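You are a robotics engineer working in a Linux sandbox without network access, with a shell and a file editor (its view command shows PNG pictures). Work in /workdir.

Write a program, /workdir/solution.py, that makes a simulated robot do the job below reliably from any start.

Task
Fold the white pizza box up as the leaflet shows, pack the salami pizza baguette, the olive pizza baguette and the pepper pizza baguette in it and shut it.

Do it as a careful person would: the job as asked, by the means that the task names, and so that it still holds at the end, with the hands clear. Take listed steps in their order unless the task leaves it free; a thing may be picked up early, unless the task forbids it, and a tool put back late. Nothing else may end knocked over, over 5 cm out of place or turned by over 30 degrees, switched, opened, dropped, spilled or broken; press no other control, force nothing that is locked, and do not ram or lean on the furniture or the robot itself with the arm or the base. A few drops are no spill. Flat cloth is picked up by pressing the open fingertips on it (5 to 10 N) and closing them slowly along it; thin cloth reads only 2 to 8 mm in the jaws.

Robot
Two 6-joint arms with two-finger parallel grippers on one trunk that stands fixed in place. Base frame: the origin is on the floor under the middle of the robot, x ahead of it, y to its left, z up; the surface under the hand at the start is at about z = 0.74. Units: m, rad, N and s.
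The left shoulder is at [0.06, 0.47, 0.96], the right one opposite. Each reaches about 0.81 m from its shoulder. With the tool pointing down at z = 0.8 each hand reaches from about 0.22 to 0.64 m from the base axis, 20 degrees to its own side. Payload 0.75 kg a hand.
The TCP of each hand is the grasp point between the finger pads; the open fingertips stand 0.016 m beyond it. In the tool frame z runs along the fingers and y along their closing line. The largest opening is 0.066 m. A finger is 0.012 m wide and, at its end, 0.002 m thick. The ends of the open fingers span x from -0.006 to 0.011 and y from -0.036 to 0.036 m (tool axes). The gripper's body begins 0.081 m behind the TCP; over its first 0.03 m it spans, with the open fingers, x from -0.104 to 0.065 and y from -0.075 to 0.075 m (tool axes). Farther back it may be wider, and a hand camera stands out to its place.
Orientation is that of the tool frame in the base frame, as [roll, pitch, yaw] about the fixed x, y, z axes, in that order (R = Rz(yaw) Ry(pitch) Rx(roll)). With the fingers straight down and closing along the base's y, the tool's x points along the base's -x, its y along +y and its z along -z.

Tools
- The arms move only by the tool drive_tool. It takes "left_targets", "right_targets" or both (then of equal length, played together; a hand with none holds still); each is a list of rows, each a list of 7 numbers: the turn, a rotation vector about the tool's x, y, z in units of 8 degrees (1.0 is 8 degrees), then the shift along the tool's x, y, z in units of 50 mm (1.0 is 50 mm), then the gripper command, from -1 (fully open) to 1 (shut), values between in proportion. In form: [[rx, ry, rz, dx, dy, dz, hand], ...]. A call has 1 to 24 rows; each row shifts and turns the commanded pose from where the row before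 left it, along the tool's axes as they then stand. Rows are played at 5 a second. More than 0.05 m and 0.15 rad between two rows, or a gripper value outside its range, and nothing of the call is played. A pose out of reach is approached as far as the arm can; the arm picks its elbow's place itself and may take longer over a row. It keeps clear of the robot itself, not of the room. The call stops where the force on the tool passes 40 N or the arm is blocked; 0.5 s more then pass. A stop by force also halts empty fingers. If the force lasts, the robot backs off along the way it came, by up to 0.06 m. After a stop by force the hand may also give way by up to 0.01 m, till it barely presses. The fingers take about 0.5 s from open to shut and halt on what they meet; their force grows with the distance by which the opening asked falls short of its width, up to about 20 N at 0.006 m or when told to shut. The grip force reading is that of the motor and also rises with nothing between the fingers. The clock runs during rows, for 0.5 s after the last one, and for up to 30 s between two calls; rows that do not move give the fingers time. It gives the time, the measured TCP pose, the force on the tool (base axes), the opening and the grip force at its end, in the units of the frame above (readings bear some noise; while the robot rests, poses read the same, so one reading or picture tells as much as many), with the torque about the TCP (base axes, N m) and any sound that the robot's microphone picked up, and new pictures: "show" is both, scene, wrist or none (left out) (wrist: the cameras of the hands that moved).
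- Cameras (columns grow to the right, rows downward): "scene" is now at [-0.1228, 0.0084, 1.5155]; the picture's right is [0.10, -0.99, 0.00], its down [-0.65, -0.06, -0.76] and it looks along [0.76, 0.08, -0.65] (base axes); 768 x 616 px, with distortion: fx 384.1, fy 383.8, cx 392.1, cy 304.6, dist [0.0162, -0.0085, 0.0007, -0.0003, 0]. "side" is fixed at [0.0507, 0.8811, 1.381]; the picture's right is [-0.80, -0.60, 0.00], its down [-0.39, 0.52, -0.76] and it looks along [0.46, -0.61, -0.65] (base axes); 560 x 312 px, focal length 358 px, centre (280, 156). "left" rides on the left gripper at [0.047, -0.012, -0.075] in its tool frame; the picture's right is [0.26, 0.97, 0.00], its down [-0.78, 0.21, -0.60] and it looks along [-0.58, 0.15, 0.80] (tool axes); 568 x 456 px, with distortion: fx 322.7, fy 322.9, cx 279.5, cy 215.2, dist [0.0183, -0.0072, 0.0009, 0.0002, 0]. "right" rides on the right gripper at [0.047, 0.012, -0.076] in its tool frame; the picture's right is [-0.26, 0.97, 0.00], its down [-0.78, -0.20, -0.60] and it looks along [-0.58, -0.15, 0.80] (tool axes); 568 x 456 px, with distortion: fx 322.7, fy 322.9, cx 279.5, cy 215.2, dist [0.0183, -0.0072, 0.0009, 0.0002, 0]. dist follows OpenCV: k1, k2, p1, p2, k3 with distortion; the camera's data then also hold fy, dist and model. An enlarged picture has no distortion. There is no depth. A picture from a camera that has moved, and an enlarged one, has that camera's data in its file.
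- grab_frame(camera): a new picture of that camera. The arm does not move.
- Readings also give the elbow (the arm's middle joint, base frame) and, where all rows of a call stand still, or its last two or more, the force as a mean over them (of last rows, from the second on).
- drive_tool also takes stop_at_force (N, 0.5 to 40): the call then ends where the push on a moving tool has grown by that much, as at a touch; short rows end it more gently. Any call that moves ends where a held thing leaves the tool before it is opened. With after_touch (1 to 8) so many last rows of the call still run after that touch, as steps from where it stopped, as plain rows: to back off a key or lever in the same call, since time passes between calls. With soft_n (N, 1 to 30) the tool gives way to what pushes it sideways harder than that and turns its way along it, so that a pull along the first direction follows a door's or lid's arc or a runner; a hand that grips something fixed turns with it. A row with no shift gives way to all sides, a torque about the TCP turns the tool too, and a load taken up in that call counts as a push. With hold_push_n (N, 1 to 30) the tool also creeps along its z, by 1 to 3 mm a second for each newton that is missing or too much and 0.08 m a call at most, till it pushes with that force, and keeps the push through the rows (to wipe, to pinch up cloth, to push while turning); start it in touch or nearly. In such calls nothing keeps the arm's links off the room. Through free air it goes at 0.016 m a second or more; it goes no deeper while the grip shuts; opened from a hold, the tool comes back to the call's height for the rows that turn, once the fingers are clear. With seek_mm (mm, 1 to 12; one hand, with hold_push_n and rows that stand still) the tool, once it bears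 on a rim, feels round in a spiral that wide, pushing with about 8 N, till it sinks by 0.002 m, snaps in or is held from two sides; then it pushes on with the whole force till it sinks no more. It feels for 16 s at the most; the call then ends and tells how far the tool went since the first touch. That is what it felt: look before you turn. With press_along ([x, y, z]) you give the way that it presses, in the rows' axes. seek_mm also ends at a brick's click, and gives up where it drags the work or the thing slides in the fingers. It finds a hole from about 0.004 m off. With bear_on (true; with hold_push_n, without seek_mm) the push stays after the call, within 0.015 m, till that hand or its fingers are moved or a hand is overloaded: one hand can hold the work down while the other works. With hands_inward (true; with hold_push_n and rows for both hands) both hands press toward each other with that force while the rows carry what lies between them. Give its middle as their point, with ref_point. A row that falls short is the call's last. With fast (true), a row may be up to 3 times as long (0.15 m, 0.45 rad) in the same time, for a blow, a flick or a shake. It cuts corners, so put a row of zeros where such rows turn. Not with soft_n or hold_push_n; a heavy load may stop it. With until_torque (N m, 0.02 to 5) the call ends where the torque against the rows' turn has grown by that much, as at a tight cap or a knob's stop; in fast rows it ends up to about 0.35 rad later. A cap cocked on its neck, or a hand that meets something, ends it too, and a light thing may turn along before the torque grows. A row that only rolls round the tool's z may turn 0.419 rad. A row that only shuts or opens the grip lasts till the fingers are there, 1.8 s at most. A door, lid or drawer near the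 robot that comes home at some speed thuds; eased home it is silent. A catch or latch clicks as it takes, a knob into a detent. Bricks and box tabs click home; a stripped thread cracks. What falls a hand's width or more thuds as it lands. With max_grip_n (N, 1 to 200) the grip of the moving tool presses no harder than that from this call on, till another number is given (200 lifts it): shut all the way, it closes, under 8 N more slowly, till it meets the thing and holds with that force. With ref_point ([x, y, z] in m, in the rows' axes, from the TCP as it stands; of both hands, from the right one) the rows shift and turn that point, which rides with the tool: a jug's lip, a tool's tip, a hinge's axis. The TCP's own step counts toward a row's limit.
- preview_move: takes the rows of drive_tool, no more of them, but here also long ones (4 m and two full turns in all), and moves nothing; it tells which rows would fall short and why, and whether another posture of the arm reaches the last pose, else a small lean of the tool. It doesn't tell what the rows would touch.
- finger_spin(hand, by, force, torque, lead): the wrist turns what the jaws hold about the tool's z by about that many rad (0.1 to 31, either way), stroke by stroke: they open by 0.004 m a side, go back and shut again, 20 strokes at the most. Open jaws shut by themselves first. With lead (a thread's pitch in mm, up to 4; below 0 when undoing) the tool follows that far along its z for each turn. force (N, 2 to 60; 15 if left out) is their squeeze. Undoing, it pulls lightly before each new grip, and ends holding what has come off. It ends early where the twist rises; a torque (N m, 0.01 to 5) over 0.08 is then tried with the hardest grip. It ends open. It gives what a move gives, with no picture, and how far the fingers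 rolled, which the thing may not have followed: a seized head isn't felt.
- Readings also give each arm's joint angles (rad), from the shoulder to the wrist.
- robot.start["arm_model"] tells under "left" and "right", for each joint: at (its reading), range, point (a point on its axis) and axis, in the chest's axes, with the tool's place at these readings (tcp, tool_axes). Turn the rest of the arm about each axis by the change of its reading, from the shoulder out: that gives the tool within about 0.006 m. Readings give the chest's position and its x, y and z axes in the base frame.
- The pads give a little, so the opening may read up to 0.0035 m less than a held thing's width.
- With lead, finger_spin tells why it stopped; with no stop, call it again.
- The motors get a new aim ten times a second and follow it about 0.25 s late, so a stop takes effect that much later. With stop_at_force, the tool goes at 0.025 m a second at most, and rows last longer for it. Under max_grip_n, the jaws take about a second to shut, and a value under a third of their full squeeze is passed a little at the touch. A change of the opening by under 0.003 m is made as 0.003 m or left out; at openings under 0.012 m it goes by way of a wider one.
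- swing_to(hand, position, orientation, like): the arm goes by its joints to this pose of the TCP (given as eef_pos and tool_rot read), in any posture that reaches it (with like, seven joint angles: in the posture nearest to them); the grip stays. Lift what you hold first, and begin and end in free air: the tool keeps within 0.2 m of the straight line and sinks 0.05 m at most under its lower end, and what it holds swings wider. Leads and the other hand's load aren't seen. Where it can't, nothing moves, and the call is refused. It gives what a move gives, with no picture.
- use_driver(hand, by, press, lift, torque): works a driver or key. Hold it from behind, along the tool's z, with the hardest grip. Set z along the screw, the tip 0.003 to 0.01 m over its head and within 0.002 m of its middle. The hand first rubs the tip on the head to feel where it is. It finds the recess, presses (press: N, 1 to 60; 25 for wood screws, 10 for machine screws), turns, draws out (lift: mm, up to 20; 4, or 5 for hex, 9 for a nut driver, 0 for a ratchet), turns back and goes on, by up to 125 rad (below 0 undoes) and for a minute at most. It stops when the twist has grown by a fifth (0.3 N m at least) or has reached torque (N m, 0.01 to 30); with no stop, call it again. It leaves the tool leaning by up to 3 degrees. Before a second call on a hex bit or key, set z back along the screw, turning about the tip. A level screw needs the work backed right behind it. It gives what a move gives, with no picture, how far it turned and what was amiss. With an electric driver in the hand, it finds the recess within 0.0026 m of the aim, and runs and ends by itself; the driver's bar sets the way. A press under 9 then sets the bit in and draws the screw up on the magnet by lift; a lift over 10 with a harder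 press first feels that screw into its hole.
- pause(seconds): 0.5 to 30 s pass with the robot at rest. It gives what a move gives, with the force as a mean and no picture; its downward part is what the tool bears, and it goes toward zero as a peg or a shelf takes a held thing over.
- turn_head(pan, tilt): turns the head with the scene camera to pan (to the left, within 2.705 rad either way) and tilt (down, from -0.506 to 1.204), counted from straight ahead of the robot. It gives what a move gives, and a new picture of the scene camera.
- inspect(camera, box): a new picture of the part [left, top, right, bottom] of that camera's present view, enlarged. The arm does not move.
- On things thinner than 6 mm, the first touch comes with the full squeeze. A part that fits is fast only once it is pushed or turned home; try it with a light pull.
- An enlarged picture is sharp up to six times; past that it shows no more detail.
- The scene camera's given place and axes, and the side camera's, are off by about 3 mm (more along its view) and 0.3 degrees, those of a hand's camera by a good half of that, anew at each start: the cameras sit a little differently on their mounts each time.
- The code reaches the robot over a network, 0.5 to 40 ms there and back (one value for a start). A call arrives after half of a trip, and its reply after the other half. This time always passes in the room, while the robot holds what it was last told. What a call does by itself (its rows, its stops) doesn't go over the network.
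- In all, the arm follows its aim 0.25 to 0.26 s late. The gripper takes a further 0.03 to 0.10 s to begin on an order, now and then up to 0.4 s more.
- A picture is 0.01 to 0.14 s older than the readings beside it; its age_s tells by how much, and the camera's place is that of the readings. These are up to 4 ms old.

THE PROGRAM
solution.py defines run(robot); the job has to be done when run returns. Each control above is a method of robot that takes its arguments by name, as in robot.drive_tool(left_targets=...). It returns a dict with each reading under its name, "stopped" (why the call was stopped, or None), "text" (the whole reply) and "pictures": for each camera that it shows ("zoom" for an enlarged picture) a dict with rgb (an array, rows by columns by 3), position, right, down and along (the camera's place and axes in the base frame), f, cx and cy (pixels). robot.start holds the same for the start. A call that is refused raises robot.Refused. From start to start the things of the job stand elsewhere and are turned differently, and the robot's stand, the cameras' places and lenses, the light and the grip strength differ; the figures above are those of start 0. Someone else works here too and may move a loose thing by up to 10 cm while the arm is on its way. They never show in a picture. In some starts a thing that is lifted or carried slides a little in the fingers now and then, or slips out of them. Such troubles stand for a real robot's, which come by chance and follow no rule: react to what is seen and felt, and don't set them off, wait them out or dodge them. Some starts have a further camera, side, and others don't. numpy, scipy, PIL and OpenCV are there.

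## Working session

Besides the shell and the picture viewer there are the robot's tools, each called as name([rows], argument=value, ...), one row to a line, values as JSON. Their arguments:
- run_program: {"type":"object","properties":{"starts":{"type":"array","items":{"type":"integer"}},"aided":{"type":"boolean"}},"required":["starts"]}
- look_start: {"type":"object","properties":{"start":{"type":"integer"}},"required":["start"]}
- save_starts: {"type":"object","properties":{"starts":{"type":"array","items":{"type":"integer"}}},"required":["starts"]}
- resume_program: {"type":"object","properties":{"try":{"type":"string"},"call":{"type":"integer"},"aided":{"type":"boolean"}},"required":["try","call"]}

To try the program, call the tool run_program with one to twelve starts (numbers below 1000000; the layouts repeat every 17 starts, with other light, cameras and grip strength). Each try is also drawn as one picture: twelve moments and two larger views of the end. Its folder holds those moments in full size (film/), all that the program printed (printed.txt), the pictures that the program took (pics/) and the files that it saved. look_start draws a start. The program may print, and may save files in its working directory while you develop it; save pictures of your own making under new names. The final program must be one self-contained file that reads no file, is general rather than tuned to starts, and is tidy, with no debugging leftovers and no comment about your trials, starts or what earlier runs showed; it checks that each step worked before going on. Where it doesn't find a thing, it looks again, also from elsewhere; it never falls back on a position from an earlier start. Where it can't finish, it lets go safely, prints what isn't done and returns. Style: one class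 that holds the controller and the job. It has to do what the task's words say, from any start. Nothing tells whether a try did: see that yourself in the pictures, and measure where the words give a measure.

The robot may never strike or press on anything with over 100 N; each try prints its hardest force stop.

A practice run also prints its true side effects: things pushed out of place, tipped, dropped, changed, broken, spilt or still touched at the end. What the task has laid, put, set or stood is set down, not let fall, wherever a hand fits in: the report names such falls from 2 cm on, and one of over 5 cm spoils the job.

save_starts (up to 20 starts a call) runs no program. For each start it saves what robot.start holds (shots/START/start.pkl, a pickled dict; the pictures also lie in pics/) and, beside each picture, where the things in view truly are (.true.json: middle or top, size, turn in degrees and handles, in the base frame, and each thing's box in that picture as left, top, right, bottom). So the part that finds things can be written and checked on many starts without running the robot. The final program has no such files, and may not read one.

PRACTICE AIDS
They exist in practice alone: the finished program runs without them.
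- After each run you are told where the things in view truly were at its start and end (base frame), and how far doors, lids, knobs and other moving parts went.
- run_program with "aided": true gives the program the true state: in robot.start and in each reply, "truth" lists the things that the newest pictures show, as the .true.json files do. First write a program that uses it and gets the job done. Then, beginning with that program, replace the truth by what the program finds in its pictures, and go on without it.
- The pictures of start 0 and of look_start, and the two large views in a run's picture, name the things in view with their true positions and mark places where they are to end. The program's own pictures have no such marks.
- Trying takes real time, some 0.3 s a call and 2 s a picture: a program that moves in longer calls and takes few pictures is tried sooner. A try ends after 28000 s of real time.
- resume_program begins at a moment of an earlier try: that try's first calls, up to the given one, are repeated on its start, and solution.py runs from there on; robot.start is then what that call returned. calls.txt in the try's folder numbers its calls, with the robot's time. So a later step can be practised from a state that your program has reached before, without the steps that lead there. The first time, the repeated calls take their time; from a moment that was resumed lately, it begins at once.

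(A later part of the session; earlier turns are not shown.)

```bash
cd /workdir && cat /tmp/ed1.py && diff -rq src src_ctx11; cat mk.sh; cat rep.py
```

```text
import sys;sys.path.insert(0,'/workdir')
from rep import rep
def between(part,a,b,new):
    f='/workdir/src/'+{'a':'a_head','b':'b_move','c':'c_see','d':'d_fold','e':'e_pack'}[part]+'.py';s=open(f).read()
    i=s.index(a);j=s.index(b,i);open(f,'w').write(s[:i]+new+s[j:])
rep('a','from contextlib import suppress\n','import re\nfrom contextlib import suppress\n',
 'TRIES = 4','FRONT = ("front wall", "wall top", "inner wall")\nTRIES = 5',
 '        self.tray_moved = vec(0, 0, 0)\n','        self.tray_moved, self.placed = vec(0, 0, 0), set()\n',
 '''def sample_rims():''','''def front_angles(rise, fold):
    """How the front's three hinges share a fold over the ears."""
    top = min(max(fold / 2, fold - 25), 90)
    return dict(zip(FRONT, (rise, top, fold - top)))


def sample_rims():''')
rep('b','''        arm.aim = arm.sent = arm.farthest = self.joints(arm)
        arm.way, arm.trim, arm.lead = np.zeros((3, 6))
        arm.adrift = False
''','''        arm.aim = arm.farthest = self.joints(arm)
        arm.way, arm.trim = np.zeros((2, 6))
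        arm.lead = joint_lag(arm.aim, 0)
        arm.sent = arm.aim + arm.lead
''','''arm.sent, arm.lead = asked, asked - arm.aim''','''arm.sent, arm.lead, arm.adrift = asked, asked - arm.aim, False''')
between('b','    def play(','    def follow(','''    def play(self, arms, courses, may_stop=False, **options):
        """Drive each arm through its (joints, opening) targets. Where it may stop, a slip of the
        card is passed over and any other stop ends the move."""
        for arm, course in zip(arms, courses):
            for (q, _), (before, _) in zip(course, [(arm.aim, 0), *course]):
                q[5] = np.unwrap([before[5], q[5]])[1]
                if not within(q, JOINT_RANGE + JOINT_GRACE):
                    raise RuntimeError(f"the {arm.name} arm doesn't reach")
        pressing = "hold_push_n" in options
        if pressing:
            options["press_along"] = (-arm_frames(arms[0].name, arms[0].sent)[1][2]).tolist()
            arms[0].adrift = True
        rows, passed = [], []
        for number, targets in enumerate(zip(*courses), 1):
            new = [self.rows_to(arm, *target, not pressing) for arm, target in zip(arms, targets)]
            count = max(map(len, new))
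            rows += zip(*(part + [[0.0] * 6 + part[-1][6:]] * (count - len(part)) for part in new))
            passed += [number] * count
        for first in range(0, len(rows), 24):
            parts = zip(arms, zip(*rows[first:first + 24]))
            targets = {f"{arm.name}_targets": list(part) for arm, part in parts}
            reply = self.call("drive_tool", **targets, **options)
            if reply["stopped"] or "out of reach" in reply["text"]:
                self.left.adrift = self.right.adrift = True
                for arm in arms:
                    self.take_over(arm)
                if not may_stop:
                    raise RuntimeError(f"the arm was stopped: {reply['stopped'] or 'out of reach'}")
                slip = re.search(r"row (\\d+).*left the tool", reply["stopped"] or "")
                if slip:
                    done = passed[first + int(slip[1]) - 1]
                    self.play(arms, [course[done:] for course in courses], may_stop, **options)
                return

''')
rep('b','        return self.play([arm], [course], **options)\n\n    def shift','        self.play([arm], [course], **options)\n\n    def shift',
 '        return self.follow(arm, [moved(self.hand(arm), offset)], **options)','        self.follow(arm, [moved(self.hand(arm), offset)], **options)',
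 '        return self.play([arm], [[(arm.aim, opening) for opening in openings]], **options)','        self.play([arm], [[(arm.aim, opening) for opening in openings]], **options)')
between('b','    def pinch(','    def holds(','')
rep('d','''        self.approach(arm, (*pose[:2], opening))
        self.pinch(arm)
''','''        self.approach(arm, (*pose[:2], opening))
        self.set_jaws(arm, [0.022, 0.013, 0, 0, 0])
        self.check_pinch(arm)
''','''            self.pinch(left)
''','''            self.check_pinch(left)
''','inset=0.07)','inset=0.08)')
between('d','    def roll_wall(','    # ---- Step 3','''    def at_foot(self, side, y, lean, width, opening, lift=0.0):
        """One fingertip on the bottom at a wall's foot, the other one this far beyond it."""
        sense = SIDES[side]
        tool = Ry(-sense * lean) @ JAWS_X
        return (*by_finger(-sense, vec(sense * 0.1, y, 0.008 + lift), tool, width)[:2], opening)

    def raise_side(self, side):
        """With one finger pressed on the bottom, the other draws a wall's edge in.

        A low wall is wedged in the jaws and rolled up with the hand; it springs back by half.
        A steeper one stands up between them and can be creased.
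        """
        arm, wall = self.left, f"{side} side"
        if side == "far":
            self.restore_blank()
            self.attempt("lift the far wall off the table", lambda: self.angle(wall) > 9, self.tip_blank)
        elif self.angle(wall) < 24:
            self.attempt("bring the blank to the table's edge",
                         lambda: (np.abs(self.way_to_edge()) < (0.007, 0.02, 1)).all(), self.drag_blank)
        y, low = self.wall_spot(), self.angle(wall) < 24
        lean, force, grip = (ROLL[side][0], 6, 8) if low else (0, 10, 200)
        span = 0.004 + WALL * cosd(self.angle(wall) - lean) if low else 0.015
        pose = partial(self.at_foot, side, y, lean)
        self.approach(arm, pose(0.06, 0.06), pose(0.06, 0.06, 0.065))
        self.press_down(arm, force)
        squeeze = [pose(max(opening, span), opening) for opening in steps(0.06, max(span - 0.008, 0.013), 0.004)]
        self.follow(arm, squeeze + squeeze[-1:] * 2, hold_push_n=force, max_grip_n=grip, may_stop=True)
        if self.width(arm) > 0.022:
            self.roll_wall(side, y, lean)
        else:
            self.crease_wall(side, y)

    def roll_wall(self, side, y, first):
        arm, wall, last = self.left, f"{side} side", ROLL[side][1]
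        pose, width = partial(self.at_foot, side, y), self.width(arm)
        self.follow(arm, [pose(lean, width, arm.opening) for lean in steps(first, last, 2.4)],
                    hold_push_n=6, may_stop=True)
        self.press_down(arm, 6, bear_on=True, may_stop=True)
        self.wait(20)
        self.follow(arm, [pose(last - 17, width, OPEN, 0.01)], max_grip_n=200)
        self.regain(arm)
        self.follow(arm, [pose(0, width, OPEN, 0.06)])
        self.clear_view(arm, {wall: 0.58 * (self.angle(wall) + last - first)})

    def crease_wall(self, side, y):
        arm, wall, sense = self.left, f"{side} side", SIDES[side]

        def bent(angle):
            pose = self.grip_on(wall, (sense * 0.113, y), 90 + 90 * sense, {wall: angle}, sense > 0)
            return moved(pose, (0, 0, 0.002))

        self.regain(arm)
        self.follow(arm, [bent(90)] * 4, may_stop=True)
        self.check_pinch(arm)
        if not self.stands_at(self.folding_place(), 0.01):
            self.carry(self.folding_place(), [arm], [bent(90)])
        self.crease(arm, bent, 90, 144, 86, 30)
        self.let_go(arm, back=0.075)
        self.clear_view(arm, {wall: 84})

''')
between('d','    def front_angles(','    # ---- Steps 7 and 8','''    def front_fold(self):
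        return self.angle("wall top") + self.angle("inner wall")

    def raise_front(self):
        """The left hand holds the near wall while the right one's fingers roll the front up and over."""
        left, right = self.arms
        rise, fold = self.angle("front wall"), self.front_fold()
        curled = rise + fold > 140

        def pushing(rise, fold, out=0.04 if curled else 0.092, off=0.005):
            panel = "front wall" if curled else "inner wall"
            point = self.on_panel(panel, vec(-0.07, -0.1065 - out, -off), front_angles(rise, fold))[0]
            point[2] = max(point[2], 0.008)
            return point, self.facing(right, point, 38), 0.0

        if rise < 20:
            self.restore_blank()
        y = self.folding_place()[1]
        place = self.folding_place(0.375 + np.clip(y - 0.1, 0, 0.027))[0], np.clip(0.19, y - 0.09, y)
        held = self.near_wall_grip(self.angle("near side") + 1)
        self.take(left, held, 0.03)
        if rise < 20:
            beside = moved(pushing(0, 0, 0.095), (0, -0.032, 0.008))
            self.approach(right, moved(beside, (0, 0, 0.018)), moved(beside, (0, 0, 0.06)))
            self.shift(left, (0.009, 0, 0.06), stride=0.01)
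            self.follow(right, [beside, pushing(0, 0, 0.095)], stride=0.008)
        else:
            self.carry(place, [left], [held])
            self.approach(right, pushing(rise, fold, off=0.018))
        held = moved(self.near_wall_grip(92), (0, 0, -0.002))
        self.follow(left, [held], stride=0.01)
        rises = steps(max(rise, 5), 90, 4)
        self.carry(place, self.arms, [held, [pushing(angle, fold) for angle in rises]], 1 - cosd(rises))
        if not curled:
            self.follow(right, [pushing(90, angle, 0.083) for angle in (fold, *steps(fold, 120, 8))])
        point = self.hand(right)[0]
        away = heading(point - self.to_box(SHOULDER["right"]))
        self.follow(right, [(point, self.leaning(right, point, Rz(away + turn) @ Ry(-lean) @ DOWN), 0.0)
                            for turn, lean in ((0, 25), (-30, 45))])
        self.let_go(left, 0.03, 0.07)
        squared = {f"{side} {part}": 90 for side in SIDES for part in ("side", "front ear")}
        self.expect({**front_angles(87, 115), **squared})
        self.unseen -= set(FRONT[1:])
        self.clear_view(left, {})
        if self.angle("front wall") < 75:
            raise RuntimeError("the front wall has fallen back")

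    def lock_front(self):
        """The left hand straddles the front, squeezes the inner wall down and rocks it while the
        right one presses on top, till the tabs click."""
        self.raise_front()
        (left, right), x = self.arms, 0.045
        pitch = next((pitch for pitch in range(0, 30, 3)
                      if self.reaches(left, vec(x, -0.108, 0.01), Rx(3) @ Ry(-pitch) @ DOWN)), 30)

        def pose(fold, lift=0.0, gap=0.004):
            point = self.on_panel("inner wall", vec(x, -0.2036, -0.0025), front_angles(90, fold))[0]
            return by_finger(1, point + (0, 0, lift), Rx(-3) @ Ry(-pitch) @ DOWN, point[1] + 0.108 + gap)

        self.approach(left, pose(105, 0.025, 0.011), pose(105, 0.06, 0.011))
        self.follow(left, [pose(105, 0, 0.011)] + [pose(fold) for fold in (110, 114, 118)], stride=0.008)
        slant = self.hand(right)[1]
        self.follow(right, [(vec(-0.085, -0.125, 0.085), slant, 0.006)])
        self.heard = ""
        self.follow(left, [pose(fold, -0.003) for fold in steps(118, 136, 5)], may_stop=True)
        self.check_place(left, 0.018, "the fingers have landed on the front wall")
        self.follow(left, [pose(fold, -0.004, 0.002) for fold in (*steps(136, 160, 5), 160, 160)]
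                    + [(*pose(fold, 0, 0)[:2], 0.0) for fold in (165, 170, 175, 180, 180, 180)]
                    + [(*pose(180, lift, 0)[:2], 0.0) for lift in (0.002, 0.004, 0.006, 0.008, 0.008)],
                    may_stop=True)
        top = vec(-0.07, self.hand(left, self.joints(left))[0][1], 0.061) - 0.006 * slant[:, 0]
        self.arrive(right, (top, slant, 0.006))
        self.shift(right, (0, 0, -0.028), stride=0.005, may_stop=True)
        for number, roll in enumerate((-10, 3) * 6):
            tool = Rx(roll) @ Ry(-pitch) @ DOWN
            point = by_finger(-1, vec(x, -0.108, 0.013), tool, self.width(left))[0]
            self.follow(left, [(point, tool, 0.0)] * 3, stride=0.002, may_stop=True)
            if roll > 0 and self.heard.count("click") >= 2:
                break
        self.shift(right, (0, 0, 0.06), stride=0.012)
        self.expect(front_angles(90, 180) if "click" in self.heard else front_angles(50, 115))
        self.park(right)
        self.let_go(left, 0.04, 0.07)
        self.clear_view(left, {})

    def front_is_locked(self):
        return self.angle("front wall") > 82 and self.front_fold() > 150

''')
between('d','    def lid_is_up(','    def fold_wing(','''    def lid_slope(self):
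        return self.angle("back wall") + self.angle("lid")

    def hold_open_box(self):
        self.attempt("raise the lid", lambda: self.lid_slope() > 45, self.raise_lid)
        self.hold_box(self.lid_place())

''')
s=open('/workdir/src/d_fold.py').read()
s=s.replace('''        self.attempt("raise the lid", self.lid_is_up, self.raise_lid)
        self.hold_box(self.lid_place())
''','''        self.hold_open_box()
''');s=s[:s.index('    def fold_lid_edges(')];s=s.replace('self.angle(wing), 150, 95, 40)','self.angle(wing), 151, 95, 50)')
open('/workdir/src/d_fold.py','w').write(s)
rep('c','''        hinges = [hinge for hinge in HINGE if hinge in self.unseen]
''','''        if self.unseen.issuperset(FRONT):
            curls = [list(front_angles(*curl).values()) for curl in product(range(30, 91, 6), range(60, 181, 30))]
            states = np.tile(state, (len(curls) + 1, 1))
            states[1:, [HINGE[hinge] for hinge in FRONT]] = np.radians(curls)
            state = self.likeliest(view, states, 3, 3 * np.abs(states - expected)[:, ANGLES].sum(1))
        hinges = [hinge for hinge in HINGE if hinge in self.unseen]
''','''        if share > least:
            self.state,''','''        least *= 0.7 if self.lid_slope() > 150 else 1
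        if share > least:
            self.state,''','''default=ys[-1]))


''','''default=ys[-1]))

''')
rep('e','self.edge - 0.09 if','self.edge - 0.06 if',
 'if name in food and not self.in_box(food[name][0])}','if name in food and name not in self.placed}',
 '''        self.shift(arm, (0, 0, LIFT), stride=0.012)
        self.clear_view(arm, {})
''','''        self.placed.add(kind)
        self.shift(arm, (0, 0, LIFT), stride=0.012)
        self.clear_view(arm, {})
''','''        self.look()
        food = self.find_food()
''','''        self.placed.discard(kind)
        self.look()
        food = self.find_food()
''')
between('e','    def in_box(','    # ---- Step 9','''    def is_packed(self, kind):
        food = self.find_food() if kind in self.placed else {}
        return kind in food and np.abs(self.to_box(food[kind][0])[:2]).max() < 0.085

''')
between('e','    def push_lid(','    # ---- The job','''    def push_lid(self, first, last, out):
        self.follow(self.left, [self.behind_lid(90, lid, out) for lid in steps(first, last, 3)])
        self.check_place(self.left, 0.011, "the lid catches")

    def lower_lid(self):
        """Push the lid over while the right hand holds the near wall, leaned out for the wing to enter."""
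        left, right = self.arms
        self.attempt("fold the flap in", lambda: self.angle("flap") > 70, self.fold_flap)
        self.hold_box((self.edge + 0.125, np.clip(self.free[1] - 0.5, self.free[0] + 0.125, self.lid_place()[1])))
        back, lid = self.angle("back wall"), self.angle("lid")
        self.approach(left, self.behind_lid(back, lid, 0.15, 0.025), self.behind_lid(back, lid, 0.18, 0.055))
        self.follow(left, [self.behind_lid(back + (90 - back) * share, lid + (25 - lid) * share, 0.15 - 0.06 * share)
                           for share in steps(0, 1, 0.08)])
        point, tool, _ = self.hand(right)
        self.follow(right, [(point - (0.002, 0, 0), Ry(-5) @ tool, 0.0)] * 4, max_grip_n=10)
        self.push_lid(25, 38, 0.09)
        self.let_go(right, 0.024, 0.09)

    def shut_lid(self):
        """The left hand pushes the lid down; the right one backs the box and tucks the flap in."""
        left, right = self.arms

        def at_front(y, z):
            return vec(-0.02, y, z), Rx(40) @ JAWS_X_FLIPPED, 0.0

        if self.lid_slope() < 128:
            self.lower_lid()
            self.follow(right, [at_front(-0.135, 0.08), at_front(-0.13, 0.04)])
            self.arrive(right, at_front(-0.114, 0.035))
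        else:
            self.approach(right, at_front(-0.114, 0.035), at_front(-0.14, 0.06))
            self.approach(left, self.behind_lid(90, 38, 0.09, 0.015))
        for first, last in ((38, 45), (45, 51), (51, 57)):
            self.push_lid(first, last, 0.09)
        self.follow(left, [self.behind_lid(90, 57 + k, 0.09 + 0.008 * k) for k in range(1, 11)])
        self.follow(right, [at_front(-0.125, 0.04)])
        self.arrive(right, at_front(-0.125, 0.07))
        self.push_lid(67, 76, 0.17)
        self.follow(right, [at_front(-0.092, 0.07)], stride=0.005)
        self.push_lid(76, 84, 0.17)
        self.follow(right, [at_front(-0.125, 0.07), at_front(-0.125, 0.04)])
        self.follow(left, [self.behind_lid(90, lid, 0.17) for lid in steps(84, 93, 2)])
        self.expect(dict.fromkeys(carried_by("back wall"), 90))
        self.wait(10)
        self.shift(left, (0, 0, 0.06), stride=0.01)
        self.shift(right, (0, -0.02, 0.06))
        self.park(right)
        self.wait(10)
        self.clear_view(left, {})

    def is_shut(self):
        return self.lid_slope() > 174 and self.angle("flap") > 45

''')
rep('e','''            ("lock the front wall", lambda: self.angle("front wall") > 82 and self.front_fold() > 150,
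             self.lock_front),
            ("raise the lid", self.lid_is_up, self.raise_lid),
            ("fold the wings and the flap in", lambda: min(map(self.angle, NAMES[-3:])) > 74,
             self.fold_lid_edges),
''','''            ("lock the front wall", self.front_is_locked, self.lock_front),
            ("raise the lid", lambda: self.lid_slope() > 45, self.raise_lid),
            ("fold the near wing in", stands("near wing", 81.5), partial(self.fold_wing, "near")),
            ("fold the far wing in", stands("far wing", 81.5), partial(self.fold_wing, "far")),
            ("fold the flap in", stands("flap", 74), self.fold_flap),
''')
rep('wrap.py','roll_wall tip_blank crease_side','raise_side roll_wall tip_blank crease_wall lower_lid take')
rep('dry2.py',"'raise_side','fold_lid_edges',","'hold_open_box',",
 "    def is_packed(s,kind): return getattr(s,'p'+kind,0) or s.in_box(s.food[kind][0]) and (setattr(s,'p'+kind,1) or 1)\n","")
#!/bin/bash
cd /workdir; cat src/a_head.py src/b_move.py src/c_see.py src/d_fold.py src/e_pack.py > job.py; python3 -m pyflakes job.py 2>/dev/null; python3 -c "import job"
def rep(f,*pairs):
    f='/workdir/'+(f if f.endswith('.py') else 'src/'+{'a':'a_head','b':'b_move','c':'c_see','d':'d_fold','e':'e_pack'}[f]+'.py');s=open(f).read()
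    for a,b in zip(pairs[::2],pairs[1::2]):
        assert s.count(a)==1,(s.count(a),a)
        s=s.replace(a,b)
    open(f,'w').write(s)
```

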